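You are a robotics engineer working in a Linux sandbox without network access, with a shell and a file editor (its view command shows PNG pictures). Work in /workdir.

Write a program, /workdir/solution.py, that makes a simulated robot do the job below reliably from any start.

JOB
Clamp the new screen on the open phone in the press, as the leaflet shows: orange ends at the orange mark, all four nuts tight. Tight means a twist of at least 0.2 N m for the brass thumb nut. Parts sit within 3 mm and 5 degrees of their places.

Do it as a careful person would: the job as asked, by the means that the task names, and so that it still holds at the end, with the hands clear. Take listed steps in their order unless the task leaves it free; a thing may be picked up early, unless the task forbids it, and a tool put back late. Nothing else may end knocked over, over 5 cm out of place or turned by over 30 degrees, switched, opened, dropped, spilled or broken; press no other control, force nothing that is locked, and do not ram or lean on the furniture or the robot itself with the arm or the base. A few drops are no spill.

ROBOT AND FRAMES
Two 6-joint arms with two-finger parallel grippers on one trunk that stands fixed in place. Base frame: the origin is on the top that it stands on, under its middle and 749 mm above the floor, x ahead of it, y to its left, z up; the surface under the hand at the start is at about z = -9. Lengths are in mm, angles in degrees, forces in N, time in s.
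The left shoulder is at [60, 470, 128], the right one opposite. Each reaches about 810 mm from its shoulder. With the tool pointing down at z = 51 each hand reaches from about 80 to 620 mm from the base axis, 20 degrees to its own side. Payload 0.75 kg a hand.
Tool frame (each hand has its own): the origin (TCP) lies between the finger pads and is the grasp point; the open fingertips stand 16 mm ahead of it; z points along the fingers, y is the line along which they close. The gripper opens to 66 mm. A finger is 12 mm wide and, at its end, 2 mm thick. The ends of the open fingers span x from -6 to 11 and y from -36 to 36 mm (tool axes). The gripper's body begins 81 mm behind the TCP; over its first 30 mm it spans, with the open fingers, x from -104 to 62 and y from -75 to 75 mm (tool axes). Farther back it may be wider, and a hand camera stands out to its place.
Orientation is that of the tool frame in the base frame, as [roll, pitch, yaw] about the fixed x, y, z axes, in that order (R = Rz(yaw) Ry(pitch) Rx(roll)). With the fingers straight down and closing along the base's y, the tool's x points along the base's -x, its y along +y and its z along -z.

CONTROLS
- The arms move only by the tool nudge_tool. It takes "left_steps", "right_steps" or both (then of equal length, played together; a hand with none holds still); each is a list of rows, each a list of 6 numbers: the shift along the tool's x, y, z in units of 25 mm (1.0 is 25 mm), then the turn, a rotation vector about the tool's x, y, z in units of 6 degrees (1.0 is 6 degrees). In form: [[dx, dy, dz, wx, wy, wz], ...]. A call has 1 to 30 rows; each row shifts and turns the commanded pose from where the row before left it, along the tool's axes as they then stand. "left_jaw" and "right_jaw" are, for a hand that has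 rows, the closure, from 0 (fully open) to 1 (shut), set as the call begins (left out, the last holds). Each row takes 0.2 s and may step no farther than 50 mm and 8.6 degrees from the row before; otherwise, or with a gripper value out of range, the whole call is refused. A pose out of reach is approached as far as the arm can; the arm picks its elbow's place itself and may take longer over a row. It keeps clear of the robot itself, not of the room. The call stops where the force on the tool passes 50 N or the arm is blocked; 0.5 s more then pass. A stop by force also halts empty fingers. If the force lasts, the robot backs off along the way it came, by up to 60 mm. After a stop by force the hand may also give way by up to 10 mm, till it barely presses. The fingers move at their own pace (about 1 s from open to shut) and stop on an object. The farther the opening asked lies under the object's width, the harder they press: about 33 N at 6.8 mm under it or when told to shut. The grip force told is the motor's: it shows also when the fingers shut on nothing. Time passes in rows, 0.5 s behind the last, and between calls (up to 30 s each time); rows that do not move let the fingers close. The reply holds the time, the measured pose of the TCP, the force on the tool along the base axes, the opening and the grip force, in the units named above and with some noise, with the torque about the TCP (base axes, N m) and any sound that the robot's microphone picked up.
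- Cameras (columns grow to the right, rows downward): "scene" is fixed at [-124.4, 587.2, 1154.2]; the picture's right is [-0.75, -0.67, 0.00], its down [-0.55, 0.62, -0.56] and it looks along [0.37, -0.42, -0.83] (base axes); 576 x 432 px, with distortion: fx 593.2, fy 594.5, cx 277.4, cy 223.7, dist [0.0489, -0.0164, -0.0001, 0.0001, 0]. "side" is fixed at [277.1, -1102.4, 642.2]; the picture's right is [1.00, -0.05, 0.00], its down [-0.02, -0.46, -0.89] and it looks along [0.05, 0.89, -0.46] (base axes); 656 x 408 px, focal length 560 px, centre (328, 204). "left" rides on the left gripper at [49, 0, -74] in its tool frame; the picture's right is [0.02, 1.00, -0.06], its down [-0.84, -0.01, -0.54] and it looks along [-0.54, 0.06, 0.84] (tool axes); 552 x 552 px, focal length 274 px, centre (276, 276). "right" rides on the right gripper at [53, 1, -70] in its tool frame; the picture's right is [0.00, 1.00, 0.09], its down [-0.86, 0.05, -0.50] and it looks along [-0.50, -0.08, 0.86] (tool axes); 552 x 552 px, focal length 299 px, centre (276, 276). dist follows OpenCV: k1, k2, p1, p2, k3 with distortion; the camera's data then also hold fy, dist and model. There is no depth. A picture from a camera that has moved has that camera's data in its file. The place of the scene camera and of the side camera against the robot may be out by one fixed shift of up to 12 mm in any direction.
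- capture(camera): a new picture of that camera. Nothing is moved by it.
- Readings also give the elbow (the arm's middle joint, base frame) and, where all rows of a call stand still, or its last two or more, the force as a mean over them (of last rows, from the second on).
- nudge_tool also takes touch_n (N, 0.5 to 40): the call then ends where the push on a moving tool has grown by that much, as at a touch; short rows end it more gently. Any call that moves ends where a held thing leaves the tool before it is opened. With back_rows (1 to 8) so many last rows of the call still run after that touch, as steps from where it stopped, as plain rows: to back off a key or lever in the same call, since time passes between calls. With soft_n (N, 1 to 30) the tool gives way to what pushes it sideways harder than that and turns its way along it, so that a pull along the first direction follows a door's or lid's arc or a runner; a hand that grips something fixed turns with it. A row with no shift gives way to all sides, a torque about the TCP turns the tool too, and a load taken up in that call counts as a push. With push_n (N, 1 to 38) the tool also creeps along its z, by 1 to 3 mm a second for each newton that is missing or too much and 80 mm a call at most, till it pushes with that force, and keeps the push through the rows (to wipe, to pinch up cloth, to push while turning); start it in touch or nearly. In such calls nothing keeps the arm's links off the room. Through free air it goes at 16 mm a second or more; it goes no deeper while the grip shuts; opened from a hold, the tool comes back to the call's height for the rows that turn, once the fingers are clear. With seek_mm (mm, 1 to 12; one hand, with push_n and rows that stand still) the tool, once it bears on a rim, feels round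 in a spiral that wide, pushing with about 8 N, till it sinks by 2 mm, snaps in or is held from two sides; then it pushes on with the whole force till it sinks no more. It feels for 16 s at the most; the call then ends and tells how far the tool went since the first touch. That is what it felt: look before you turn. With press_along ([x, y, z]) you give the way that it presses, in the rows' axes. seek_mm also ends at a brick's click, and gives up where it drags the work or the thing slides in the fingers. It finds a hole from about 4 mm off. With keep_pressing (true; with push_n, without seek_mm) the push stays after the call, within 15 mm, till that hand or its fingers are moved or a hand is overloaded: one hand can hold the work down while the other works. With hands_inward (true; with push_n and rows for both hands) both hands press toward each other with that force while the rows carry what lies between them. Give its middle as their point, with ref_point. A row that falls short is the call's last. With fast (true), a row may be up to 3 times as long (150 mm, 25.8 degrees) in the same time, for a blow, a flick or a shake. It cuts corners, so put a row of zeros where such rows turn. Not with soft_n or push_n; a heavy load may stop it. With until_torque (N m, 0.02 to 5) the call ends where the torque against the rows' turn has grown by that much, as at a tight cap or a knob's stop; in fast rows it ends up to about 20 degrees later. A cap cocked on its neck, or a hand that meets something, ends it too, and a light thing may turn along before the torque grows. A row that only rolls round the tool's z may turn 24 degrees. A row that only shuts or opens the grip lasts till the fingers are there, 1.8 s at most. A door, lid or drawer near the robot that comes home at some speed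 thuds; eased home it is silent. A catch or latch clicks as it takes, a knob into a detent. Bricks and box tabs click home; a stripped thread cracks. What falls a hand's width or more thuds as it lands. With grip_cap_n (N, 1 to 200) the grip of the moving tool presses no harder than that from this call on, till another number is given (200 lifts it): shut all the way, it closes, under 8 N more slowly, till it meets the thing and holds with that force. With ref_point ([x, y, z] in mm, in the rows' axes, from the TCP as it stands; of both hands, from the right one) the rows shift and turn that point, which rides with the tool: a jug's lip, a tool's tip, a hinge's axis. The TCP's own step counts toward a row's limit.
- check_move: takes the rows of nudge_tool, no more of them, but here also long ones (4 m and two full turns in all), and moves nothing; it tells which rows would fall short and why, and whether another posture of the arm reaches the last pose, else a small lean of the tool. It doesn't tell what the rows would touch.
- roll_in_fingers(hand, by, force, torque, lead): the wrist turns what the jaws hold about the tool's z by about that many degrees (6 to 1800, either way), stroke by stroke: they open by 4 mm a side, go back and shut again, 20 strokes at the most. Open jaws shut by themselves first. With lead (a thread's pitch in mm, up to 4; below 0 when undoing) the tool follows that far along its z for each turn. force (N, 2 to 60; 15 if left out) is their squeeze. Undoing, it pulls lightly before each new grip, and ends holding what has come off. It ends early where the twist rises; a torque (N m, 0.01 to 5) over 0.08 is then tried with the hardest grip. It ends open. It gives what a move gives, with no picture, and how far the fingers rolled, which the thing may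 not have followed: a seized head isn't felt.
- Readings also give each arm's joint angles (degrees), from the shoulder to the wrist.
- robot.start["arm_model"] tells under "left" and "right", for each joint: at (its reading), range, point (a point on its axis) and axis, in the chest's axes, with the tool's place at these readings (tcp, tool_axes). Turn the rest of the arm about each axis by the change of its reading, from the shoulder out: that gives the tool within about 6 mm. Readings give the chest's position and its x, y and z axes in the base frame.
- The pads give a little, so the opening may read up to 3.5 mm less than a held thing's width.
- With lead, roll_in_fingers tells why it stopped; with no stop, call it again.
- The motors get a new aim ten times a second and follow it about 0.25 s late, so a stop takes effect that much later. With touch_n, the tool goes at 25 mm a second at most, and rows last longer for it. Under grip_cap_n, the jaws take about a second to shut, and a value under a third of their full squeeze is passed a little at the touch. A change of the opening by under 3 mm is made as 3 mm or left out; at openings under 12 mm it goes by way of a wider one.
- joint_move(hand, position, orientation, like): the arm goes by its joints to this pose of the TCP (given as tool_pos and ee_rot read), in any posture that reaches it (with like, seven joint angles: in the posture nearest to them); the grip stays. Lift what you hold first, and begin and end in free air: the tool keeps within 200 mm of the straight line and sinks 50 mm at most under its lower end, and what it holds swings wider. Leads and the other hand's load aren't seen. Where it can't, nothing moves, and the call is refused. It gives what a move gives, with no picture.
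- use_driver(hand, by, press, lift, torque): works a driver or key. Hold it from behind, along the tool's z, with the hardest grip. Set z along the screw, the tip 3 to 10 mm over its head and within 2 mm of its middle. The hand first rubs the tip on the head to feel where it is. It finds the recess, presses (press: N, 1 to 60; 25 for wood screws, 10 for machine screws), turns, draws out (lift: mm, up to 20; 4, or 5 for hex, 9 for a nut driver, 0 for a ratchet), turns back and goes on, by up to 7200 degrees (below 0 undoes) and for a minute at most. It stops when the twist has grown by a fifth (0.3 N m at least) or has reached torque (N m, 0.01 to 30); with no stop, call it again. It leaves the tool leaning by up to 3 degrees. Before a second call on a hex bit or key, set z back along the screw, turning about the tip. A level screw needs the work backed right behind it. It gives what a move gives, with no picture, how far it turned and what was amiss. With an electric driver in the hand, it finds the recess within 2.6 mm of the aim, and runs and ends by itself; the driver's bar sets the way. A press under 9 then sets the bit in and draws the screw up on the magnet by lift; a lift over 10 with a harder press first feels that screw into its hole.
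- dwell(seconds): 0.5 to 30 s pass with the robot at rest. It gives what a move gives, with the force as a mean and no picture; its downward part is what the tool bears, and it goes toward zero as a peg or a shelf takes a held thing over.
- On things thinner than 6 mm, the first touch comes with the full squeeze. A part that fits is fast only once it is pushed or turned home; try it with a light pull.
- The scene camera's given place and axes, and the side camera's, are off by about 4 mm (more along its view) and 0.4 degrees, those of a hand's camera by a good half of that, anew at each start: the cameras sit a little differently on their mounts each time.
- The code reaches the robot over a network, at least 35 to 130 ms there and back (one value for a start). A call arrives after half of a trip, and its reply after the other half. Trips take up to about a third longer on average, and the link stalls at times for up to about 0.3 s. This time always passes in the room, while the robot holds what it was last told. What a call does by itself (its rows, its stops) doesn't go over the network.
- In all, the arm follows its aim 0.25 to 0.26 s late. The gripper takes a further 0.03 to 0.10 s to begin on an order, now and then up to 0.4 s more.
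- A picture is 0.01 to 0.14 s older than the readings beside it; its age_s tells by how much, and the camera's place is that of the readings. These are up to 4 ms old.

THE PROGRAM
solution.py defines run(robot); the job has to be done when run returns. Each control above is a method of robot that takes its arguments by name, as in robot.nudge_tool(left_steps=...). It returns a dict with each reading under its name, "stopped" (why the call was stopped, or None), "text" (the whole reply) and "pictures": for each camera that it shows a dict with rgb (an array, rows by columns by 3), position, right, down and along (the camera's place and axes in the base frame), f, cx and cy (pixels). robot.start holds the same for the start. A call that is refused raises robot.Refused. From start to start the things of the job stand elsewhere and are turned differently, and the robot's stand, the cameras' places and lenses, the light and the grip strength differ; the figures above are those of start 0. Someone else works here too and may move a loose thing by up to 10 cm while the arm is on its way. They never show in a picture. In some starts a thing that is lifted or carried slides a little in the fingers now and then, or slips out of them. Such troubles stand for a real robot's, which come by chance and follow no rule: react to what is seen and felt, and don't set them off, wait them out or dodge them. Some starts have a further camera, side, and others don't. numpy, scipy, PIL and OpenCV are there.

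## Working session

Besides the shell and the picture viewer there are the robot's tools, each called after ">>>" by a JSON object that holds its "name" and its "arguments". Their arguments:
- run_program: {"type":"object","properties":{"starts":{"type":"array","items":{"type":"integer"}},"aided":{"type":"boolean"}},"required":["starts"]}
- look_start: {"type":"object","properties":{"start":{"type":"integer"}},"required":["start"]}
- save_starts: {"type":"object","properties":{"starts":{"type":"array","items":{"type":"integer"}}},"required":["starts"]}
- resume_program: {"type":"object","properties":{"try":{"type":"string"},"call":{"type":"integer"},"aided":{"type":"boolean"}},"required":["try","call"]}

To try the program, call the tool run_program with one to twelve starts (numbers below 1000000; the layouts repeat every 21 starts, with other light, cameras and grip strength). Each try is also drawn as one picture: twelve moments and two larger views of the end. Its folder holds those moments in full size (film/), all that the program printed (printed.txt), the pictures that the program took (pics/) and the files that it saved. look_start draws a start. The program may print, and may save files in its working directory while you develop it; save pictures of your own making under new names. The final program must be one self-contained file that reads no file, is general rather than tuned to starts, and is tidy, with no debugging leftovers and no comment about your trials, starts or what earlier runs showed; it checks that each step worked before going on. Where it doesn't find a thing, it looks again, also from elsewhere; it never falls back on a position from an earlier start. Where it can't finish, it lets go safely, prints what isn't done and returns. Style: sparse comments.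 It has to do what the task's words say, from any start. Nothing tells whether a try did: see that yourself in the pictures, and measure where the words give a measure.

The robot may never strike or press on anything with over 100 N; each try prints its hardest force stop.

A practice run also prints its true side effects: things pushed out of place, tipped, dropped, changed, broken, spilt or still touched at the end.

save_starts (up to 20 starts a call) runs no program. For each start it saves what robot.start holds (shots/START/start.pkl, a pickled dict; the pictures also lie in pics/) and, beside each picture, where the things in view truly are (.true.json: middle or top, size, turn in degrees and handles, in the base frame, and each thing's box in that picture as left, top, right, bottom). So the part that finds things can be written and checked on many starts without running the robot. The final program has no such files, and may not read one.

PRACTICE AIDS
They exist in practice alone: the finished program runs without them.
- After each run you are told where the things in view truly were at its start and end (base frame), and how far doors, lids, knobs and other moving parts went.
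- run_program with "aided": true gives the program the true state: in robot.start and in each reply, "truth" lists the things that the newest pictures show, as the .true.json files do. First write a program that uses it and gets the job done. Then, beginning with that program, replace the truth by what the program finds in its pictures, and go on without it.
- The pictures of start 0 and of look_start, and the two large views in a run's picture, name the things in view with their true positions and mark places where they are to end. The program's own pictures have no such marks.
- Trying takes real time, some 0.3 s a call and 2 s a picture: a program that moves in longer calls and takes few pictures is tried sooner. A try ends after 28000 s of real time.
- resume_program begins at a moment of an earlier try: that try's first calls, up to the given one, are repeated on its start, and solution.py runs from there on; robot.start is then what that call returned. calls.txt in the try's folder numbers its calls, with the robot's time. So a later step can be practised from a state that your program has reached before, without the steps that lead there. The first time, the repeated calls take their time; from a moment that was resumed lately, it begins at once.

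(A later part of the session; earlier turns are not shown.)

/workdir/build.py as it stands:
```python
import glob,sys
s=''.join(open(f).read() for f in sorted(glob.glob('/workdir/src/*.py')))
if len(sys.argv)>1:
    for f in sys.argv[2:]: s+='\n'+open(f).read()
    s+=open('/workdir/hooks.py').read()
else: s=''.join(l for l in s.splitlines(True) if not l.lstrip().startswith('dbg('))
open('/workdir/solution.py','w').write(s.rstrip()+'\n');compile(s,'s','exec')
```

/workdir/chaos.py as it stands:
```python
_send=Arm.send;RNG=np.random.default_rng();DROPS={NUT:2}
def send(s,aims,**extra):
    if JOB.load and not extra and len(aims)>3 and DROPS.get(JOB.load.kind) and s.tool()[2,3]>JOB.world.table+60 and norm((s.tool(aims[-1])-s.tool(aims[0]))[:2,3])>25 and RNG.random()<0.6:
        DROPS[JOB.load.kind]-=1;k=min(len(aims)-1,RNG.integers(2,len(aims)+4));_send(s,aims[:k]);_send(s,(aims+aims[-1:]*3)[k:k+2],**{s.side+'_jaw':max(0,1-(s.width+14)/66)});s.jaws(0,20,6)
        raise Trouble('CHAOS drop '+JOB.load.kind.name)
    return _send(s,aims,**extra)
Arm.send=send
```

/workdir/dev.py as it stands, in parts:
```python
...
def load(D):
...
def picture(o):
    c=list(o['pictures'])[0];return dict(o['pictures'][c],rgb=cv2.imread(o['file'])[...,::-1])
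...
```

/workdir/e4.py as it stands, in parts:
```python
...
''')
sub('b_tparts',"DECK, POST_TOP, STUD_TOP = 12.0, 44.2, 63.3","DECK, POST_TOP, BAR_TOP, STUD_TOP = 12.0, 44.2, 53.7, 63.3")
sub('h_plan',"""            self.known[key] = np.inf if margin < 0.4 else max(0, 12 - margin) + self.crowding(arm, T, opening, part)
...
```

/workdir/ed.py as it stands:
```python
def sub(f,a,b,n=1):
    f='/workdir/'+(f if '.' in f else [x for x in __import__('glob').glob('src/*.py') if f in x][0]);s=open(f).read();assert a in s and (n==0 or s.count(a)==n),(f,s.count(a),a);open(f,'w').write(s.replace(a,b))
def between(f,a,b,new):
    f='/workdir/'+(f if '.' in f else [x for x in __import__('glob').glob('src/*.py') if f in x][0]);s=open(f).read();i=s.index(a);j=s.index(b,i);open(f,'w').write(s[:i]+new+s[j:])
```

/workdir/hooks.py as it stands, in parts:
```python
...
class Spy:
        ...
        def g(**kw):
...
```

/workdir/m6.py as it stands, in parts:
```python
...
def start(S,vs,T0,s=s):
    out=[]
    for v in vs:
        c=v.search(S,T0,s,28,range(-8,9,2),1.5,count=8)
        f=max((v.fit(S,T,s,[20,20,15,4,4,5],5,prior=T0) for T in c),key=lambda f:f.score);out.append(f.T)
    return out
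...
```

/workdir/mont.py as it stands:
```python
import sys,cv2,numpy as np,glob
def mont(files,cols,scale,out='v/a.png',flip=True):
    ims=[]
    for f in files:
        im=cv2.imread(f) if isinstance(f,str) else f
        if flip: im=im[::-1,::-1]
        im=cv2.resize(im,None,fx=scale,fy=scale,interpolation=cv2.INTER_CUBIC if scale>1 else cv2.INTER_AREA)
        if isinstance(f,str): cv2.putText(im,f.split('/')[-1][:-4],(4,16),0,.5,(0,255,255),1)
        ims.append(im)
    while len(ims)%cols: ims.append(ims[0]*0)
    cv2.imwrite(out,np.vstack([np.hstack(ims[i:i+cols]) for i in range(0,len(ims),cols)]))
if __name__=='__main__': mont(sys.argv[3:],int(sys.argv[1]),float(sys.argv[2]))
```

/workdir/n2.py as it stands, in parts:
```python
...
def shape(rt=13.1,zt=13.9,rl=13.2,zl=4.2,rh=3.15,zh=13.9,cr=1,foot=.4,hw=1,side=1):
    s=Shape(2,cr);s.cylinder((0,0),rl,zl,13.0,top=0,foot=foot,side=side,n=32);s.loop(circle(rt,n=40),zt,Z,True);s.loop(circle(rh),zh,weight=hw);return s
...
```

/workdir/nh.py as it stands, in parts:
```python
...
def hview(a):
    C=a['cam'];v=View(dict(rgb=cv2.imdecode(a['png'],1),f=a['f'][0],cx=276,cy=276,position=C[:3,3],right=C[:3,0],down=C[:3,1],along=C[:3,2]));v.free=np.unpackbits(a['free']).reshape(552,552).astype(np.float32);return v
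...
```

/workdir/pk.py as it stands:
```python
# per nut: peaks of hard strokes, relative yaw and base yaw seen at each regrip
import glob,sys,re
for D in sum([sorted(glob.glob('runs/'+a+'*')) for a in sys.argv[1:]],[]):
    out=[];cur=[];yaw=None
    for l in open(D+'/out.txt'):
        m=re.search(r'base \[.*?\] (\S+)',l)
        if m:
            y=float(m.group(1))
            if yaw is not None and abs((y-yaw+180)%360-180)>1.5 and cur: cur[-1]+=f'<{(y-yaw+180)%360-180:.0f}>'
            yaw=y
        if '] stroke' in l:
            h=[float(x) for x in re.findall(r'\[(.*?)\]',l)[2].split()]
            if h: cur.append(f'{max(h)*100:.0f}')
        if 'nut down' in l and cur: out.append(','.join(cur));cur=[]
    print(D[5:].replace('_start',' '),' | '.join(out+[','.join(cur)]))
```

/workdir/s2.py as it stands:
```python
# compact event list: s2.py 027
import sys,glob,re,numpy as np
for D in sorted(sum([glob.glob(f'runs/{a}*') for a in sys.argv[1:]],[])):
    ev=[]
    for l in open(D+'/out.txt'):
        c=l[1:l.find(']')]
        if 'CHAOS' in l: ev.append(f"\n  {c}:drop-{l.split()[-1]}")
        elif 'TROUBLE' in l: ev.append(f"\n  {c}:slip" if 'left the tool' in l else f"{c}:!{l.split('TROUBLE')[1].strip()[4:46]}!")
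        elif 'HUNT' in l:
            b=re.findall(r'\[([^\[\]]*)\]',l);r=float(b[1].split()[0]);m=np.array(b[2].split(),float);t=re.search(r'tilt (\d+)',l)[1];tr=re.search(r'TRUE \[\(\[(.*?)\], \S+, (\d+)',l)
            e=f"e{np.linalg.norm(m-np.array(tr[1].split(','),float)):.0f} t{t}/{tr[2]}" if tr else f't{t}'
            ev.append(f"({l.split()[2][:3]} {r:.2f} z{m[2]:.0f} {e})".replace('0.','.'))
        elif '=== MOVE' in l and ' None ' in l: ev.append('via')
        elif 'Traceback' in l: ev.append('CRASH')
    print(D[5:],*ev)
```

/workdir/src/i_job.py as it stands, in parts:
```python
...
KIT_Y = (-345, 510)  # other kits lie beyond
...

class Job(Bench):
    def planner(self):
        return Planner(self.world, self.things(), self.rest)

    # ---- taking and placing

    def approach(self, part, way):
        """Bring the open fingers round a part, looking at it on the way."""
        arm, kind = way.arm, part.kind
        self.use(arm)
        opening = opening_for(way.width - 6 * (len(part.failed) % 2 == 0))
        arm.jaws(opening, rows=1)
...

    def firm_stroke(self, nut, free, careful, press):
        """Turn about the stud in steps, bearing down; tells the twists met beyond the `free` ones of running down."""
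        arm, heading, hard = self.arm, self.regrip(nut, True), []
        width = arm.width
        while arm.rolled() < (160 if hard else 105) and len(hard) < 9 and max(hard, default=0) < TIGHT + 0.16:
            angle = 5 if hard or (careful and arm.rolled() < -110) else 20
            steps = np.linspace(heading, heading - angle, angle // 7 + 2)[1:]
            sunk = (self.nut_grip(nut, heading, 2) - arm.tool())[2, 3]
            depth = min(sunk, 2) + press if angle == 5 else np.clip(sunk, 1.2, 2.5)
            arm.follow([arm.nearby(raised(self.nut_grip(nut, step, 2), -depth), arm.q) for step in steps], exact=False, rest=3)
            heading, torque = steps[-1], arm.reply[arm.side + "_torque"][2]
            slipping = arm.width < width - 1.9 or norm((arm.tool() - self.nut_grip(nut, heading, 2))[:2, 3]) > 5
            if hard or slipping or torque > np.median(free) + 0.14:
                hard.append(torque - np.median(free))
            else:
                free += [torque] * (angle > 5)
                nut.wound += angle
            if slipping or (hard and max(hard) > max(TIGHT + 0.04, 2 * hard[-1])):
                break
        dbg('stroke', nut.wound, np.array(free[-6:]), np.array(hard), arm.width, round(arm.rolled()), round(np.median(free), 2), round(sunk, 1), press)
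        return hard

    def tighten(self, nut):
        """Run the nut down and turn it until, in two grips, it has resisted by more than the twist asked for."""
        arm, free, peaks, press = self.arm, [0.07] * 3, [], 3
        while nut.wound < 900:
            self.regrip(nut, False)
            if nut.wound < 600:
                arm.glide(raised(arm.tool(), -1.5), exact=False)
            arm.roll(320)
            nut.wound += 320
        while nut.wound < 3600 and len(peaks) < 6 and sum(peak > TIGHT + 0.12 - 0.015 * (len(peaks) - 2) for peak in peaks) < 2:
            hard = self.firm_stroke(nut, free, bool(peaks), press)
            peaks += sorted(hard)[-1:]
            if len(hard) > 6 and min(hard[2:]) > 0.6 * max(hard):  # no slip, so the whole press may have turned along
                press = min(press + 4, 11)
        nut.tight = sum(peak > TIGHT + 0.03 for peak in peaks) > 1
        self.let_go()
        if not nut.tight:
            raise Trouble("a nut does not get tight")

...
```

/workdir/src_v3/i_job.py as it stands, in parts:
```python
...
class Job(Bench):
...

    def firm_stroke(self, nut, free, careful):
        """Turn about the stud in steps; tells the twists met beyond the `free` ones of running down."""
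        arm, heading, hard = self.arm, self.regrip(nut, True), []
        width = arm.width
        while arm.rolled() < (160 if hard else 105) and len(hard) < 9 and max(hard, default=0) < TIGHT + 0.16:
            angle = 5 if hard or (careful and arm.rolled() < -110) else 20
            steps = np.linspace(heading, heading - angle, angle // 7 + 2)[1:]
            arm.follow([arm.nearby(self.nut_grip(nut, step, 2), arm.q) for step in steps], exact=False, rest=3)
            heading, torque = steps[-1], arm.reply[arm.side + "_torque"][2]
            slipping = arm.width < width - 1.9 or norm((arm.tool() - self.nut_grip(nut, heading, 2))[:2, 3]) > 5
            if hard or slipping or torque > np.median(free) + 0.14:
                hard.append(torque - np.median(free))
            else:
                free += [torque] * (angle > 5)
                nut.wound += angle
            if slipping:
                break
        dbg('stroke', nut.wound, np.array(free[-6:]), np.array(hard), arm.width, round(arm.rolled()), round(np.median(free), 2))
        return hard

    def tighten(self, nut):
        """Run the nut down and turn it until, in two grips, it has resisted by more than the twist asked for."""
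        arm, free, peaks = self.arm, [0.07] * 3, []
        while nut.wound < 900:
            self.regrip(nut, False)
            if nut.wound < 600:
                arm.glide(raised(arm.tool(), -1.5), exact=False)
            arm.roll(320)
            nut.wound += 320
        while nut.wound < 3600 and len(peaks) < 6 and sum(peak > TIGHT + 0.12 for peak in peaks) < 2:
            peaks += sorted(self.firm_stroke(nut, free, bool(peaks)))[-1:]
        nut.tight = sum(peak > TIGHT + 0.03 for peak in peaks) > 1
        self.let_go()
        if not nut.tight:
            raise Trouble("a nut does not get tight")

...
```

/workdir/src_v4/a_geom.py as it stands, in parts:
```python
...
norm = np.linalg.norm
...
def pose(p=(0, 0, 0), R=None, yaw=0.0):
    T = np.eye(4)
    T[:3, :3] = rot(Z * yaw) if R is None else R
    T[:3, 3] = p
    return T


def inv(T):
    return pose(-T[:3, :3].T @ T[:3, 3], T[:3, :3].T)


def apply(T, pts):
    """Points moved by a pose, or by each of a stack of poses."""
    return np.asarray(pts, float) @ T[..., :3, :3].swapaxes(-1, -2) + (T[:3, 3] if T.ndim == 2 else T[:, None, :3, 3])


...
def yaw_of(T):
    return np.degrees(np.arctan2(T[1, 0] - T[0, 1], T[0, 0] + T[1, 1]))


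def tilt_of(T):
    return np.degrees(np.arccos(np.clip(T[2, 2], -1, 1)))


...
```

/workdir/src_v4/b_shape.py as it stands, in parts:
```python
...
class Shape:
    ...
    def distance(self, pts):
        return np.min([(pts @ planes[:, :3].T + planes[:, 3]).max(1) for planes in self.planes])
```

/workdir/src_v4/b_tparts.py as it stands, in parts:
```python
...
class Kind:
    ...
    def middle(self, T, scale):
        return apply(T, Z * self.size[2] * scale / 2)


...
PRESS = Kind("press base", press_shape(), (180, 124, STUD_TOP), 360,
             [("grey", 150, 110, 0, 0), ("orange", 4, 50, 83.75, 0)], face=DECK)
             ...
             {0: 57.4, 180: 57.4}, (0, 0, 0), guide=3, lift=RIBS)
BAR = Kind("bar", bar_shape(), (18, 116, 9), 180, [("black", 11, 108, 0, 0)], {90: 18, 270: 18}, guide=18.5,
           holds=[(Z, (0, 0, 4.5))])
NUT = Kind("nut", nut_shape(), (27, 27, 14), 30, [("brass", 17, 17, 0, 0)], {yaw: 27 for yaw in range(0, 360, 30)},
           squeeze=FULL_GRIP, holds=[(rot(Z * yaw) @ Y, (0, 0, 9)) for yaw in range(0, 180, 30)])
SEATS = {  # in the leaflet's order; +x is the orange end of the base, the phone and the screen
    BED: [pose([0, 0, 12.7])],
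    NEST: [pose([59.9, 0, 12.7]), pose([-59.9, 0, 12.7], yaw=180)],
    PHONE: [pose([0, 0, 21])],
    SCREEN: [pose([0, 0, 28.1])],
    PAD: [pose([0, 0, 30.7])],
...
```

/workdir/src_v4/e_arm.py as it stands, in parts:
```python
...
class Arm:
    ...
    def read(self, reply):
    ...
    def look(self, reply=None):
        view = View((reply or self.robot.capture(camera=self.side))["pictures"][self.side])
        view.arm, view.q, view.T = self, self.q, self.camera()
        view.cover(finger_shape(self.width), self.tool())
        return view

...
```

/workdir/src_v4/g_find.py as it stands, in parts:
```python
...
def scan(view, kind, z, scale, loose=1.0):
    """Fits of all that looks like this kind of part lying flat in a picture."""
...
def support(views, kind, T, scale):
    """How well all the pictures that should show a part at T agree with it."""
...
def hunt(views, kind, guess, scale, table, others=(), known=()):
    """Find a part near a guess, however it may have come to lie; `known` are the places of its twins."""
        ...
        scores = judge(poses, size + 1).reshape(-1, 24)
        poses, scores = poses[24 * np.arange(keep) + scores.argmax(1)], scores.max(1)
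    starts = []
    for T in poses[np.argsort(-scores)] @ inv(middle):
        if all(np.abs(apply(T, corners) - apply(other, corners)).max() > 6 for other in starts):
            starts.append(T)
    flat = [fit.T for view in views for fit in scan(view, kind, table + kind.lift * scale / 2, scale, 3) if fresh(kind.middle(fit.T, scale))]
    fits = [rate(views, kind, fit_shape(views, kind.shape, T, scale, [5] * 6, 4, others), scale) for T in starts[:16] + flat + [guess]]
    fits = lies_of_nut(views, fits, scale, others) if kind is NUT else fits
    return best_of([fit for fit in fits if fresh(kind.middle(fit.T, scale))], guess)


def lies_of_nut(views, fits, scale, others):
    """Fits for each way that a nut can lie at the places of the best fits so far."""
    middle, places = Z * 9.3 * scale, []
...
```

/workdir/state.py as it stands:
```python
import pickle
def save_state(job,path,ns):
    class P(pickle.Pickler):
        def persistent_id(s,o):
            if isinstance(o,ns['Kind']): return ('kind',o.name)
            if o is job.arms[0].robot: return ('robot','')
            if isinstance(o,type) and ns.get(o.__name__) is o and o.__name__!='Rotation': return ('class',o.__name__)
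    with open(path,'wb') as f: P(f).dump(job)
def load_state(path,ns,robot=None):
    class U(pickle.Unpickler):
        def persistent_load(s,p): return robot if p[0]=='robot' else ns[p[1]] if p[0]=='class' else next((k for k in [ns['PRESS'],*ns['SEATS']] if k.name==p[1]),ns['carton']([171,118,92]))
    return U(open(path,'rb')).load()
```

```bash
cd /workdir && python3 - <<'E'
from ed import *
sub('g_find','''    fits = lies_of_nut(views, fits, scale, others) if kind is NUT else fits
''','''    fits = lies_of_nut(views, fits, scale, others) if kind is NUT else fits
    core = apply(middle, np.outer(np.linspace(-0.4, 0.4, 25), kind.size * np.eye(3)[kind.size.argmax()] * scale))
    for fit in fits:
        buried = kind is not NUT and any(shape.distance(apply(inv(at) @ fit.T, core) / scale) < -2.5 for shape, at in others)
        fit.rating *= min(1, fit.count / 130) * (0.6 if buried else 1)
''')
sub('b_tparts','''guide=18.5,
           holds=[(Z, (0, 0, 4.5))])''','''guide=18.5,
           face=5, holds=[(Z, (0, 0, 4.5))])''')
E
cat > n8.py <<'E'
from nh import *
K={k.name:k for k in SEATS};part=int(sys.argv[1]);n=0;ok=0;k=0
for f in sorted(glob.glob('runs/03[0-4]*/hunts.pkl')+glob.glob('runs/04[1-9]*/hunts.pkl')):
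    for i,h in enumerate(pickle.load(open(f,'rb'))):
        if not h['views'] or not h['truth'] or (h['kind']=='nut' and (i>6 or h['rating']<.3)): continue
        k+=1
        if k%2!=part: continue
        kind=K[h['kind']];vs=[hview(a) for a in h['views']];s=h['scale']
        oth=[(PRESS.shape,h['base'])]+[(K[m].shape,T) for m,T,_ in h['parts'] if norm((T-h['guess'])[:2,3])<130]
        fit=hunt(vs,kind,h['guess'],s,h['table'],oth,[kind.middle(T,s) for m,T,_ in h['parts'] if m==kind.name])
        c=[t['centre'] for t in h['all']+h['truth'] if t['name']==h['truth'][0]['name']]
        e0,e1=(norm(c-kind.middle(T,s),axis=1).min() for T in (h['T'],fit.T));n+=1
        if abs(fit.rating-h['rating'])>.08 or (e0<12)!=(e1<12): print(f[5:-10],i,kind.name,f"old {h['rating']:.2f} e{e0:.0f} new {fit.rating:.2f} e{e1:.0f} n{fit.count:.0f} t{tilt_of(fit.T):.0f}/{h['truth'][0].get('tilt')}",flush=True)
print(n)
E
export OMP_NUM_THREADS=1; (timeout 560 python3 n8.py 0 > v/n8_0.txt 2>&1 & timeout 560 python3 n8.py 1 > v/n8_1.txt 2>&1; wait); cat v/n8_?.txt | head -50
```

```text
031_start181 1 pad old 0.45 e34 new 0.35 e31 n228 t2/0
031_start188 3 nut old 0.74 e4 new 0.60 e4 n103 t3/0
030_start152 5 nut old 0.30 e12 new 0.55 e5 n225 t90/90
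030_start158 6 nut old 0.32 e7 new 0.60 e10 n212 t89/90
031_start173 1 pad old 0.25 e269 new 0.15 e244 n94 t26/0
031_start179 3 screen old 0.28 e94 new 0.08 e224 n455 t9/0
```

```bash
cd /workdir && sed -i "s/glob.glob('runs\/03\[0-4\]\*\/hunts.pkl')+//" n8.py && cat > n9.py <<'E'
from dev import *
exec(open('state.py').read())
for D in sorted(glob.glob('runs/041*')+glob.glob('runs/034*')):
    f=min(glob.glob(D+'/state*.pkl'),key=lambda f:int(f.split('state')[-1][:-4]));job=load_state(f,globals());r,calls=load(D);views=[]
    for n,kw,o in calls:
        if isinstance(o,str): continue
        if n=='capture':
            A=job.arms[kw['camera']=='left'];views.append(A.look({'pictures':{A.side:picture(o)}}))
            if len(views)==14: break
        elif 'left_tool_pos' in o:
            for A in job.arms: A.read(o)
    true=[t['centre'][:2] for t in r.start['truth'] if 'cross bar' in t['name']];out=[]
    for BAR.face in (9,5):
        z=job.world.table;g=[]
        for fit in sorted((fit for v in views for fit in scan(v,BAR,z,job.scale)),key=lambda f:-f.rating):
            T=pose([*fit.T[:2,3],z],yaw=yaw_of(fit.T))
            if KIT_Y[0]<T[1,3]<KIT_Y[1] and all(norm((T-o)[:2,3])>7 for o in g): g.append(T)
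        R=sorted(((round(float(support(views,BAR,T,job.scale)),2),int(norm(true-T[:2,3],axis=1).min())) for T in g[:20]),reverse=True)
        out.append([a for a,e in R if e<10][:2]+['|']+[a for a,e in R if e>40][:1])
    print(D[5:],out,flush=True)
E
export OMP_NUM_THREADS=1; ( (timeout 270 python3 n8.py 0; timeout 270 python3 n8.py 1) > v/n8_0.txt 2>&1 & timeout 560 python3 n9.py > v/n8_1.txt 2>&1; wait); cat v/n8_?.txt | tr -d "',"| head -50
```

```text
041_start56 2 bar old 0.42 e3 new 0.68 e3 n491 t91/90
041_start56 4 bar old 0.91 e73 new 0.78 e3 n533 t89/90
041_start56 6 bar old 0.37 e21 new 0.80 e4 n404 t89/90
041_start56 8 bar old 0.73 e4 new 0.55 e4 n388 t90/90
041_start56 10 bar old 0.41 e3 new 0.77 e3 n371 t89/90
25
041_start56 3 bar old 0.53 e4 new 0.72 e4 n534 t89/90
041_start56 7 bar old 0.48 e21 new 0.20 e8 n288 t12/90
041_start56 9 bar old 0.50 e4 new 0.74 e4 n481 t89/90
25
034_start1 [[0.66 0.58 | 0.22] [0.66 0.58 | 0.23]]
034_start214 [[0.65 0.65 | 0.25] [0.65 0.65 | 0.24]]
034_start216 [[0.6 0.58 | 0.22] [0.6 0.58 | 0.23]]
034_start221 [[0.63 | 0.22] [0.64 | 0.19]]
034_start222 [[0.68 0.65 | 0.25] [0.68 0.65 | 0.25]]
034_start223 [[0.76 0.68 | 0.34] [0.76 0.69 | 0.24]]
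034_start224 [[0.72 0.61 | 0.27] [0.73 0.61 | 0.26]]
034_start225 [[0.65 0.62 | 0.23] [0.65 0.61 | 0.24]]
034_start234 [[0.64 0.61 | 0.2] [0.65 0.61 | 0.2]]
034_start291 [[0.64 0.62 | 0.24] [0.64 0.62 | 0.26]]
041_start42 [[0.62 0.5 | 0.28] [0.63 0.5 | 0.28]]
041_start44 [[0.71 0.61 | 0.2] [0.71 0.61 | 0.22]]
041_start46 [[0.62 0.62 | 0.28] [0.63 0.63 | 0.24]]
041_start48 [[0.61 0.59 | 0.28] [0.59 0.58 | 0.28]]
041_start50 [[0.75 0.67 | 0.27] [0.75 0.67 | 0.23]]
041_start52 [[0.62 0.56 | 0.21] [0.62 0.56 | 0.21]]
041_start54 [[0.64 0.61 | 0.24] [0.64 0.62 | 0.25]]
041_start56 [[0.69 0.58 | 0.26] [0.71 0.58 | 0.22]]
041_start58 [[0.69 0.63 | 0.25] [0.69 0.65 | 0.23]]
041_start60 [[0.68 0.54 | 0.25] [0.68 0.6 | 0.25]]
```

```bash
cd /workdir && python3 - <<'E'
from ed import *
sub('i_job','def firm_stroke(self, nut, free, careful, press):','def firm_stroke(self, nut, free, careful):')
sub('i_job','min(sunk, 2) + press if','min(sunk, 2) + self.bearing if')
sub('i_job','round(sunk, 1), press)','round(sunk, 1), self.bearing)')
sub('i_job','arm, free, peaks, press = self.arm, [0.07] * 3, [], 3','arm, free, peaks = self.arm, [0.07] * 3, []')
sub('i_job','self.firm_stroke(nut, free, bool(peaks), press)','self.firm_stroke(nut, free, bool(peaks))')
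sub('i_job','press = min(press + 4, 11)','self.bearing = min(self.bearing + 4, 11)')
sub('i_job','''class Job(Bench):
''','''class Job(Bench):
    bearing = 3  # mm by which the hand bears down on a nut, to keep the press from turning along

''')
E
python3 build.py dev chaos.py
```

```text
(no output)
```

>>> {"name": "run_program", "arguments": {"starts": [318,317,214,43,47,49,53,57,61], "aided": true}}

```text
start 318: the program ran to its end; ended at 2664 s after 1811 calls; force stops 0; side effects: none; picture: runs/042_start318/film.png
truly, at the start (base frame, mm): press base middle [343.0, 36.0, 26.0], turned -88.0 degrees; blue end nest middle [653.0, 293.0, 10.0], turned -77.0 degrees; blue end nest middle [356.0, 302.0, 10.0], turned -7.0 degrees; red bed block middle [444.0, 340.0, -1.0], turned 157.0 degrees; open phone body middle [272.0, -231.0, 10.0], turned 100.0 degrees; new screen middle [359.0, -204.0, 8.0], turned -92.0 degrees; green rubber pad middle [483.0, 20.0, -1.0], turned -91.0 degrees; pressure plate middle [441.0, -184.0, 10.0], turned 88.0 degrees; black cross bar middle [218.0, -27.0, 0.0], turned -8.0 degrees; black cross bar middle [234.0, 399.0, 0.0], turned 6.0 degrees; brass thumb nut middle [251.0, 200.0, 2.0], turned -85.0 degrees; brass thumb nut middle [199.0, 210.0, 2.0], turned -67.0 degrees; brass thumb nut middle [293.0, 267.0, 2.0], turned 82.0 degrees; brass thumb nut middle [452.0, 278.0, 2.0], turned -136.0 degrees; ribbed rest middle [357.0, -207.0, 1.0], turned -76.0 degrees; leaflet middle [639.0, 24.0, 132.0], turned -90.0 degrees
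truly, at the end (base frame, mm): press base middle [368.0, 29.0, 26.0], turned -120.0 degrees; blue end nest middle [340.0, -21.0, 23.0], turned -119.0 degrees; blue end nest middle [396.0, 80.0, 23.0], turned 60.0 degrees; red bed block middle [367.0, 29.0, 13.0], turned -119.0 degrees; open phone body middle [368.0, 30.0, 20.0], turned -119.0 degrees; new screen middle [368.0, 30.0, 25.0], turned -119.0 degrees; green rubber pad middle [368.0, 30.0, 30.0], turned -119.0 degrees; pressure plate middle [367.0, 28.0, 37.0], turned -119.0 degrees; black cross bar middle [386.0, 61.0, 45.0], turned 61.0 degrees; black cross bar middle [350.0, -4.0, 45.0], turned -120.0 degrees; brass thumb nut middle [310.0, 20.0, 56.0], turned -86.0 degrees; brass thumb nut middle [426.0, 39.0, 56.0], turned -168.0 degrees; brass thumb nut middle [389.0, -25.0, 56.0], turned 78.0 degrees; brass thumb nut middle [346.0, 84.0, 56.0], turned 102.0 degrees; green main board middle [336.0, -487.0, 8.0], turned -83.0 degrees; brown link board middle [265.0, -448.0, 7.0], turned -83.0 degrees

start 317: the program ran to its end; ended at 1859 s after 1205 calls; force stops 1, the hardest at 50 N; side effects: none; picture: runs/042_start317/film.png
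truly, at the start (base frame, mm): press base middle [293.0, -19.0, 30.0], turned -97.0 degrees; blue end nest middle [429.0, 95.0, 12.0], turned -42.0 degrees; blue end nest middle [135.0, 58.0, 12.0], turned -101.0 degrees; red bed block middle [167.0, -40.0, 1.0], turned 106.0 degrees; open phone body middle [395.0, -260.0, 11.0], turned -97.0 degrees; new screen middle [309.0, -224.0, 9.0], turned 70.0 degrees; green rubber pad middle [429.0, -25.0, 1.0], turned -86.0 degrees; pressure plate middle [223.0, -199.0, 11.0], turned 73.0 degrees; black cross bar middle [312.0, 171.0, 1.0], turned 77.0 degrees; black cross bar middle [225.0, 306.0, 1.0], turned 176.0 degrees; brass thumb nut middle [83.0, 165.0, 4.0], turned 9.0 degrees; brass thumb nut middle [164.0, 178.0, 4.0], turned 24.0 degrees; brass thumb nut middle [136.0, 126.0, 4.0], turned 137.0 degrees; brass thumb nut middle [334.0, 230.0, 4.0], turned 131.0 degrees; leaflet middle [588.0, -30.0, 135.0], turned -91.0 degrees; ribbed rest middle [308.0, -227.0, 2.0], turned -105.0 degrees
truly, at the end (base frame, mm): press base middle [310.0, -26.0, 30.0], turned -95.0 degrees; blue end nest middle [316.0, 38.0, 27.0], turned 85.0 degrees; blue end nest middle [305.0, -89.0, 27.0], turned -95.0 degrees; red bed block middle [310.0, -26.0, 16.0], turned 85.0 degrees; open phone body middle [311.0, -25.0, 24.0], turned -95.0 degrees; new screen middle [311.0, -25.0, 29.0], turned -95.0 degrees; green rubber pad middle [310.0, -25.0, 34.0], turned 85.0 degrees; pressure plate middle [310.0, -26.0, 42.0], turned 85.0 degrees; black cross bar middle [314.0, 14.0, 51.0], turned -94.0 degrees; black cross bar middle [307.0, -67.0, 51.0], turned -95.0 degrees; brass thumb nut middle [364.0, 10.0, 63.0], turned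 -97.0 degrees; brass thumb nut middle [357.0, -71.0, 63.0], turned -17.0 degrees; brass thumb nut middle [257.0, -62.0, 63.0], turned 10.0 degrees; brass thumb nut middle [264.0, 19.0, 63.0], turned -157.0 degrees; brown link board middle [276.0, -447.0, 8.0], turned -97.0 degrees; green main board middle [341.0, -496.0, 9.0], turned -97.0 degrees

start 214: the program ran to its end; ended at 1903 s after 1260 calls; force stops 0; side effects: none; picture: runs/042_start214/film.png
truly, at the start (base frame, mm): press base middle [244.0, 12.0, 27.0], turned -77.0 degrees; blue end nest middle [492.0, 246.0, 11.0], turned -73.0 degrees; blue end nest middle [388.0, 412.0, 11.0], turned 5.0 degrees; red bed block middle [343.0, 130.0, 1.0], turned 38.0 degrees; open phone body middle [443.0, -220.0, 11.0], turned -64.0 degrees; new screen middle [348.0, -212.0, 9.0], turned 82.0 degrees; green rubber pad middle [488.0, 6.0, 1.0], turned -97.0 degrees; pressure plate middle [256.0, -210.0, 11.0], turned -75.0 degrees; black cross bar middle [397.0, -28.0, 2.0], turned -164.0 degrees; black cross bar middle [552.0, 322.0, 2.0], turned 122.0 degrees; brass thumb nut middle [280.0, 163.0, 4.0], turned -68.0 degrees; brass thumb nut middle [209.0, 219.0, 4.0], turned 27.0 degrees; brass thumb nut middle [355.0, 303.0, 4.0], turned 160.0 degrees; brass thumb nut middle [308.0, 331.0, 4.0], turned -17.0 degrees; ribbed rest middle [350.0, -213.0, 3.0], turned -91.0 degrees; leaflet middle [630.0, -18.0, 123.0], turned -96.0 degrees
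truly, at the end (base frame, mm): press base middle [258.0, -3.0, 27.0], turned -88.0 degrees; blue end nest middle [260.0, -59.0, 24.0], turned -88.0 degrees; blue end nest middle [256.0, 53.0, 24.0], turned 92.0 degrees; red bed block middle [258.0, -2.0, 14.0], turned -88.0 degrees; open phone body middle [259.0, -2.0, 21.0], turned -88.0 degrees; new screen middle [258.0, -3.0, 26.0], turned -88.0 degrees; green rubber pad middle [257.0, -2.0, 31.0], turned -88.0 degrees; pressure plate middle [258.0, -4.0, 38.0], turned 92.0 degrees; black cross bar middle [257.0, 33.0, 45.0], turned 92.0 degrees; black cross bar middle [259.0, -39.0, 45.0], turned 91.0 degrees; brass thumb nut middle [301.0, 34.0, 56.0], turned 45.0 degrees; brass thumb nut middle [213.0, 32.0, 56.0], turned 68.0 degrees; brass thumb nut middle [215.0, -40.0, 56.0], turned 72.0 degrees; brass thumb nut middle [303.0, -37.0, 56.0], turned 167.0 degrees; brown link board middle [287.0, -452.0, 10.0], turned -71.0 degrees; green main board middle [367.0, -469.0, 11.0], turned -71.0 degrees

start 43: the program ran to its end; ended at 1759 s after 1210 calls; force stops 1, the hardest at 50 N; side effects: none; picture: runs/042_start43/film.png
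truly, at the start (base frame, mm): press base middle [293.0, 77.0, 25.0], turned 93.0 degrees; blue end nest middle [183.0, -7.0, 8.0], turned -144.0 degrees; blue end nest middle [28.0, 316.0, 8.0], turned -161.0 degrees; red bed block middle [122.0, 88.0, -2.0], turned -69.0 degrees; open phone body middle [259.0, -181.0, 9.0], turned -90.0 degrees; new screen middle [342.0, -173.0, 7.0], turned 106.0 degrees; green rubber pad middle [417.0, 55.0, -2.0], turned -73.0 degrees; pressure plate middle [441.0, -162.0, 9.0], turned 115.0 degrees; black cross bar middle [252.0, 252.0, -2.0], turned -70.0 degrees; black cross bar middle [266.0, 438.0, -2.0], turned 32.0 degrees; brass thumb nut middle [205.0, 290.0, 1.0], turned 82.0 degrees; brass thumb nut middle [89.0, 340.0, 1.0], turned 159.0 degrees; brass thumb nut middle [358.0, 288.0, 1.0], turned 173.0 degrees; brass thumb nut middle [175.0, 377.0, 1.0], turned -23.0 degrees; ribbed rest middle [346.0, -172.0, 0.0], turned -84.0 degrees; frame glue carton middle [431.0, 524.0, 31.0], turned -67.0 degrees
truly, at the end (base frame, mm): press base middle [294.0, 77.0, 25.0], turned 93.0 degrees; blue end nest middle [291.0, 134.0, 22.0], turned 93.0 degrees; blue end nest middle [297.0, 19.0, 22.0], turned -87.0 degrees; red bed block middle [294.0, 77.0, 11.0], turned -87.0 degrees; open phone body middle [293.0, 76.0, 19.0], turned 93.0 degrees; new screen middle [294.0, 76.0, 23.0], turned 93.0 degrees; green rubber pad middle [294.0, 77.0, 29.0], turned -87.0 degrees; pressure plate middle [294.0, 77.0, 35.0], turned -87.0 degrees; black cross bar middle [291.0, 114.0, 43.0], turned 93.0 degrees; black cross bar middle [296.0, 39.0, 43.0], turned -88.0 degrees; brass thumb nut middle [341.0, 42.0, 54.0], turned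 42.0 degrees; brass thumb nut middle [250.0, 38.0, 54.0], turned -42.0 degrees; brass thumb nut middle [337.0, 116.0, 54.0], turned 75.0 degrees; brass thumb nut middle [246.0, 111.0, 54.0], turned -15.0 degrees; white sim reader middle [295.0, -494.0, 6.0], turned -67.0 degrees; brown link board middle [326.0, -439.0, 5.0], turned -67.0 degrees

start 47: the program ran to its end; ended at 1702 s after 1145 calls; force stops 0; side effects: none; picture: runs/042_start47/film.png
truly, at the start (base frame, mm): press base middle [235.0, 20.0, 23.0], turned 13.0 degrees; blue end nest middle [276.0, 169.0, 6.0], turned -60.0 degrees; blue end nest middle [431.0, 215.0, 6.0], turned 56.0 degrees; red bed block middle [468.0, 352.0, -5.0], turned 97.0 degrees; open phone body middle [316.0, -234.0, 6.0], turned 103.0 degrees; new screen middle [389.0, -196.0, 4.0], turned -77.0 degrees; green rubber pad middle [468.0, -3.0, -5.0], turned -68.0 degrees; pressure plate middle [474.0, -165.0, 6.0], turned -65.0 degrees; black cross bar middle [314.0, 454.0, -5.0], turned 16.0 degrees; black cross bar middle [162.0, 182.0, -5.0], turned 19.0 degrees; brass thumb nut middle [81.0, 298.0, -2.0], turned -80.0 degrees; brass thumb nut middle [151.0, 318.0, -2.0], turned -52.0 degrees; brass thumb nut middle [267.0, 232.0, -2.0], turned -111.0 degrees; brass thumb nut middle [303.0, 278.0, -2.0], turned 74.0 degrees; ribbed rest middle [391.0, -194.0, -3.0], turned -73.0 degrees; leaflet middle [620.0, 51.0, 115.0], turned -84.0 degrees
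truly, at the end (base frame, mm): press base middle [235.0, 19.0, 23.0], turned 13.0 degrees; blue end nest middle [175.0, 5.0, 20.0], turned -168.0 degrees; blue end nest middle [296.0, 32.0, 20.0], turned 13.0 degrees; red bed block middle [235.0, 20.0, 9.0], turned 13.0 degrees; open phone body middle [235.0, 18.0, 17.0], turned 13.0 degrees; new screen middle [236.0, 18.0, 22.0], turned 13.0 degrees; green rubber pad middle [237.0, 18.0, 27.0], turned 12.0 degrees; pressure plate middle [236.0, 19.0, 35.0], turned 12.0 degrees; black cross bar middle [197.0, 11.0, 43.0], turned -167.0 degrees; black cross bar middle [273.0, 27.0, 43.0], turned 12.0 degrees; brass thumb nut middle [186.0, 58.0, 55.0], turned 158.0 degrees; brass thumb nut middle [263.0, 75.0, 55.0], turned 125.0 degrees; brass thumb nut middle [207.0, -37.0, 55.0], turned 39.0 degrees; brass thumb nut middle [284.0, -20.0, 55.0], turned 151.0 degrees; white sim reader middle [306.0, -512.0, 3.0], turned -70.0 degrees; brown link board middle [343.0, -453.0, 2.0], turned -70.0 degrees

start 49: the program ran to its end; ended at 1577 s after 1023 calls; force stops 0; side effects: none; picture: runs/042_start49/film.png
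truly, at the start (base frame, mm): press base middle [272.0, 36.0, 27.0], turned -152.0 degrees; blue end nest middle [47.0, 150.0, 10.0], turned -14.0 degrees; blue end nest middle [529.0, 275.0, 10.0], turned -82.0 degrees; red bed block middle [397.0, 98.0, -1.0], turned 150.0 degrees; open phone body middle [264.0, -217.0, 10.0], turned -107.0 degrees; new screen middle [350.0, -229.0, 8.0], turned -99.0 degrees; green rubber pad middle [468.0, -40.0, -1.0], turned -93.0 degrees; pressure plate middle [443.0, -237.0, 10.0], turned -70.0 degrees; black cross bar middle [381.0, -65.0, 0.0], turned -166.0 degrees; black cross bar middle [450.0, 188.0, 0.0], turned 7.0 degrees; brass thumb nut middle [331.0, 258.0, 2.0], turned -41.0 degrees; brass thumb nut middle [158.0, 362.0, 2.0], turned -143.0 degrees; brass thumb nut middle [393.0, 202.0, 2.0], turned 126.0 degrees; brass thumb nut middle [223.0, 263.0, 2.0], turned -176.0 degrees; ribbed rest middle [352.0, -227.0, 1.0], turned -96.0 degrees; leaflet middle [633.0, 14.0, 130.0], turned -90.0 degrees
truly, at the end (base frame, mm): press base middle [272.0, 35.0, 27.0], turned -153.0 degrees; blue end nest middle [219.0, 8.0, 24.0], turned -153.0 degrees; blue end nest middle [326.0, 64.0, 24.0], turned 27.0 degrees; red bed block middle [271.0, 36.0, 14.0], turned -153.0 degrees; open phone body middle [273.0, 37.0, 21.0], turned -153.0 degrees; new screen middle [273.0, 36.0, 26.0], turned -152.0 degrees; green rubber pad middle [273.0, 36.0, 31.0], turned -152.0 degrees; pressure plate middle [274.0, 37.0, 38.0], turned -152.0 degrees; black cross bar middle [237.0, 18.0, 47.0], turned 27.0 degrees; black cross bar middle [306.0, 52.0, 47.0], turned 28.0 degrees; brass thumb nut middle [216.0, 60.0, 58.0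], turned 74.0 degrees; brass thumb nut middle [260.0, -25.0, 58.0], turned -21.0 degrees; brass thumb nut middle [328.0, 11.0, 58.0], turned 5.0 degrees; brass thumb nut middle [285.0, 95.0, 58.0], turned 39.0 degrees; brown link board middle [303.0, -428.0, 7.0], turned -114.0 degrees; green main board middle [350.0, -498.0, 8.0], turned -114.0 degrees

start 53: the program ran to its end; ended at 2592 s after 1697 calls; force stops 0; side effects: none; picture: runs/042_start53/film.png
truly, at the start (base frame, mm): press base middle [304.0, -51.0, 31.0], turned -175.0 degrees; blue end nest middle [378.0, 145.0, 13.0], turned -80.0 degrees; blue end nest middle [75.0, 323.0, 13.0], turned -72.0 degrees; red bed block middle [333.0, 333.0, 1.0], turned 149.0 degrees; open phone body middle [431.0, -232.0, 12.0], turned 84.0 degrees; new screen middle [349.0, -235.0, 9.0], turned -97.0 degrees; green rubber pad middle [449.0, 20.0, 1.0], turned -89.0 degrees; pressure plate middle [266.0, -233.0, 11.0], turned -95.0 degrees; black cross bar middle [202.0, 73.0, 2.0], turned -70.0 degrees; black cross bar middle [434.0, 295.0, 2.0], turned 156.0 degrees; brass thumb nut middle [184.0, 289.0, 5.0], turned 83.0 degrees; brass thumb nut middle [241.0, 356.0, 5.0], turned -55.0 degrees; brass thumb nut middle [281.0, 210.0, 5.0], turned -18.0 degrees; brass thumb nut middle [300.0, 280.0, 5.0], turned 46.0 degrees; ribbed rest middle [354.0, -232.0, 2.0], turned -85.0 degrees; leaflet middle [608.0, -3.0, 137.0], turned -92.0 degrees
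truly, at the end (base frame, mm): press base middle [304.0, -52.0, 31.0], turned -176.0 degrees; blue end nest middle [367.0, -47.0, 27.0], turned 4.0 degrees; blue end nest middle [241.0, -57.0, 27.0], turned -175.0 degrees; red bed block middle [304.0, -52.0, 16.0], turned 4.0 degrees; open phone body middle [304.0, -52.0, 24.0], turned -175.0 degrees; new screen middle [304.0, -52.0, 29.0], turned -175.0 degrees; green rubber pad middle [304.0, -52.0, 35.0], turned 5.0 degrees; pressure plate middle [304.0, -52.0, 42.0], turned -175.0 degrees; black cross bar middle [344.0, -48.0, 51.0], turned -176.0 degrees; black cross bar middle [263.0, -54.0, 51.0], turned 5.0 degrees; brass thumb nut middle [260.0, -5.0, 63.0], turned 125.0 degrees; brass thumb nut middle [267.0, -105.0, 63.0], turned -179.0 degrees; brass thumb nut middle [340.0, 1.0, 63.0], turned 4.0 degrees; brass thumb nut middle [347.0, -99.0, 63.0], turned -115.0 degrees; brown link board middle [290.0, -462.0, 8.0], turned -88.0 degrees; white phone battery middle [359.0, -425.0, 10.0], turned -88.0 degrees

start 57: the program ran to its end; ended at 1795 s after 1167 calls; force stops 1, the hardest at 60 N; side effects: none; picture: runs/042_start57/film.png
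truly, at the start (base frame, mm): press base middle [356.0, 126.0, 28.0], turned -115.0 degrees; blue end nest middle [546.0, 381.0, 10.0], turned 109.0 degrees; blue end nest middle [197.0, 165.0, 10.0], turned 73.0 degrees; red bed block middle [296.0, 300.0, -1.0], turned 88.0 degrees; open phone body middle [203.0, -111.0, 10.0], turned 107.0 degrees; new screen middle [292.0, -95.0, 8.0], turned 95.0 degrees; green rubber pad middle [479.0, 71.0, -1.0], turned -98.0 degrees; pressure plate middle [386.0, -83.0, 10.0], turned -86.0 degrees; black cross bar middle [382.0, 458.0, 0.0], turned -93.0 degrees; black cross bar middle [137.0, 280.0, 0.0], turned 8.0 degrees; brass thumb nut middle [231.0, 264.0, 2.0], turned -135.0 degrees; brass thumb nut middle [260.0, 427.0, 2.0], turned -154.0 degrees; brass thumb nut middle [510.0, 285.0, 2.0], turned 55.0 degrees; brass thumb nut middle [351.0, 352.0, 2.0], turned -9.0 degrees; ribbed rest middle [288.0, -93.0, 1.0], turned -83.0 degrees; frame glue carton middle [653.0, 476.0, 72.0], turned -76.0 degrees
truly, at the end (base frame, mm): press base middle [356.0, 126.0, 28.0], turned -115.0 degrees; blue end nest middle [383.0, 182.0, 24.0], turned 65.0 degrees; blue end nest middle [330.0, 70.0, 24.0], turned -115.0 degrees; red bed block middle [356.0, 127.0, 14.0], turned -115.0 degrees; open phone body middle [357.0, 125.0, 21.0], turned -115.0 degrees; new screen middle [356.0, 125.0, 26.0], turned -115.0 degrees; green rubber pad middle [357.0, 126.0, 32.0], turned 65.0 degrees; pressure plate middle [357.0, 125.0, 39.0], turned 65.0 degrees; black cross bar middle [340.0, 90.0, 47.0], turned -115.0 degrees; black cross bar middle [374.0, 161.0, 47.0], turned 65.0 degrees; brass thumb nut middle [384.0, 70.0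, 59.0], turned -120.0 degrees; brass thumb nut middle [329.0, 183.0, 59.0], turned -21.0 degrees; brass thumb nut middle [295.0, 111.0, 59.0], turned 152.0 degrees; brass thumb nut middle [417.0, 141.0, 59.0], turned 4.0 degrees; green main board middle [291.0, -383.0, 8.0], turned -102.0 degrees; phone frame middle [378.0, -358.0, 11.0], turned -102.0 degrees

start 61: the program ran to its end; ended at 1642 s after 1050 calls; force stops 0; side effects: none; picture: runs/042_start61/film.png
truly, at the start (base frame, mm): press base middle [263.0, 58.0, 26.0], turned -122.0 degrees; blue end nest middle [257.0, 409.0, 10.0], turned 43.0 degrees; blue end nest middle [406.0, 157.0, 10.0], turned -101.0 degrees; red bed block middle [421.0, 359.0, 0.0], turned 102.0 degrees; open phone body middle [165.0, -176.0, 11.0], turned -99.0 degrees; new screen middle [250.0, -191.0, 9.0], turned 59.0 degrees; green rubber pad middle [426.0, -22.0, 0.0], turned -90.0 degrees; pressure plate middle [342.0, -205.0, 10.0], turned 78.0 degrees; black cross bar middle [89.0, 333.0, 0.0], turned 122.0 degrees; black cross bar middle [303.0, 214.0, 0.0], turned 89.0 degrees; brass thumb nut middle [106.0, 213.0, 3.0], turned 172.0 degrees; brass thumb nut middle [263.0, 284.0, 3.0], turned 66.0 degrees; brass thumb nut middle [163.0, 220.0, 3.0], turned -23.0 degrees; brass thumb nut middle [311.0, 288.0, 3.0], turned 172.0 degrees; ribbed rest middle [250.0, -188.0, 1.0], turned -98.0 degrees; frame glue carton middle [515.0, 430.0, 33.0], turned -58.0 degrees
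truly, at the end (base frame, mm): press base middle [274.0, 42.0, 26.0], turned -128.0 degrees; blue end nest middle [309.0, 88.0, 23.0], turned 53.0 degrees; blue end nest middle [239.0, -4.0, 23.0], turned -127.0 degrees; red bed block middle [274.0, 42.0, 13.0], turned -128.0 degrees; open phone body middle [274.0, 43.0, 21.0], turned -127.0 degrees; new screen middle [274.0, 41.0, 25.0], turned -127.0 degrees; green rubber pad middle [274.0, 42.0, 30.0], turned 53.0 degrees; pressure plate middle [273.0, 42.0, 37.0], turned 53.0 degrees; black cross bar middle [297.0, 70.0, 45.0], turned 52.0 degrees; black cross bar middle [253.0, 13.0, 45.0], turned -128.0 degrees; brass thumb nut middle [261.0, 99.0, 56.0], turned -35.0 degrees; brass thumb nut middle [333.0, 43.0, 56.0], turned 46.0 degrees; brass thumb nut middle [288.0, -15.0, 56.0], turned -75.0 degrees; brass thumb nut middle [216.0, 41.0, 56.0], turned -167.0 degrees; brown link board middle [271.0, -460.0, 8.0], turned -72.0 degrees; green main board middle [352.0, -479.0, 9.0], turned -72.0 degrees
```

```bash
cd /workdir; python3 s2.py 042 | cut -c1-250 | head -40; python3 pk.py 042 | cut -c1-200
```

```text
042_start214 92:!bed has been moved! 250:!screen cannot be made out in the hand! (scr .76 z13 e4 t1/0) 
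  458:drop-nut (nut .77 z6 e4 t1/0) 
  493:drop-nut (nut .75 z6 e2 t2/0) (nut .80 z6 e2 t0/0) 1062:!thing is in the left arm's way!
042_start317 
  412:drop-nut (nut .74 z5 e6 t3/0) 
  448:drop-nut (nut .77 z7 e7 t179/180) (nut .76 z6 e5 t180/180) via via via
042_start318 162:!thing is in the left arm's way! 185:!fingers do not get round the nest! 196:!nest is not where it was! (nes .54 z6 e7 t89/90) (nes .73 z8 e5 t89/90) (nes .49 z8 e6 t89/90) via 241:!thing is in the left arm's way! via 258:!thing is i
  516:slip (nes .65 z25 e5 t0/0) 664:!fingers do not get round the pad! 
  840:drop-nut (nut .47 z4 e5 t0/0) (nut .73 z4 e5 t5/0) 
  883:drop-nut (nut .61 z5 e4 t179/180) (nut .78 z4 e3 t180/180) via via via 
  1489:slip (nut .76 z4 e3 t179/180) (nut .74 z4 e3 t179/180) via 1529:!grip missed the nut! via 1536:!nut has been moved! via via via
042_start43 
  436:drop-nut (nut .76 z16 e3 t1/0) 
  619:drop-nut (nut .45 z1 e4 t179/180) (nut .59 z3 e5 t178/180) via 650:!left arm stopped (stopped (left hand): the! via via via 719:!thing is in the left arm's way! via via via
042_start47 
  697:drop-nut (nut .79 z1 e5 t6/0) 
  862:drop-nut (nut .75 z0 e237 t179/0) (nut .75 z1 e237 t178/0) via 
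  910:slip (nut .74 z0 e238 t179/0) (nut .74 z0 e238 t178/0) via via via
042_start49 (nes .57 z13 e4 t1/0) 
  678:drop-nut (nut .76 z3 e5 t179/180) (nut .77 z4 e5 t179/180) via 
  723:drop-nut (nut .85 z7 e4 t25/28) (nut .84 z6 e4 t28/28) via
042_start53 
  670:drop-nut (nut .72 z7 e7 t2/0) 
  709:drop-nut (nut .71 z67 e7 t10/13) 
  766:slip via 1233:!nut is not where it was! (nut .52 z14 e5 t180/142) (nut .61 z14 e6 t180/142) via 1264:!nut is not where it was! (nut .55 z15 e7 t180/142) (nut .62 z14 e5 t177/142) via via 1322:!nut is not where it was! (nut .76 z6 e8 t180/180) (
042_start57 
  698:drop-nut (nut .52 z10 e2 t179/137) (nut .48 z4 e5 t10/137) 746:!nut has shifted in the fingers! (nut .68 z3 e119 t180/144) (nut .76 z3 e119 t178/144) via 801:!thing is in the left arm's way! (nut .67 z9 e1 t90/90) (nut .66 z10 e1 t90/90) via vi
042_start61 
  721:drop-nut (nut .77 z4 e3 t180/180) (nut .78 z4 e2 t180/180) via 
  775:drop-nut (nut .85 z4 e4 t0/0)
042 214 24,29,24,28,27<-4> | 27,24,26,30,26,28 | 31,26,27,29,26 | 33,28,27,28,28
042 317 35,44 | 38,39 | 36,36 | 43,39
042 318 27<-2>,31,35<-9> | 34<-7>,45 | 41,31<-2>,30<-3> | 31<-7>,28,32
042 43 33,42 | 39,37 | 42,38 | 38,37
042 47 37,53 | 36,49 | 37,36 | 38,44
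042 49 37,42 | 42,38 | 38,38 | 40,38
042 53 26,25,28,28,30 | 26,28,30,31 | 25,29,24,34,29 | 30,28,32,27
042 57 40,39 | 33,31,37 | 34,28,31 | 36,38
042 61 31,43,30 | 40<-2>,35 | 36,35 | 45,36
```

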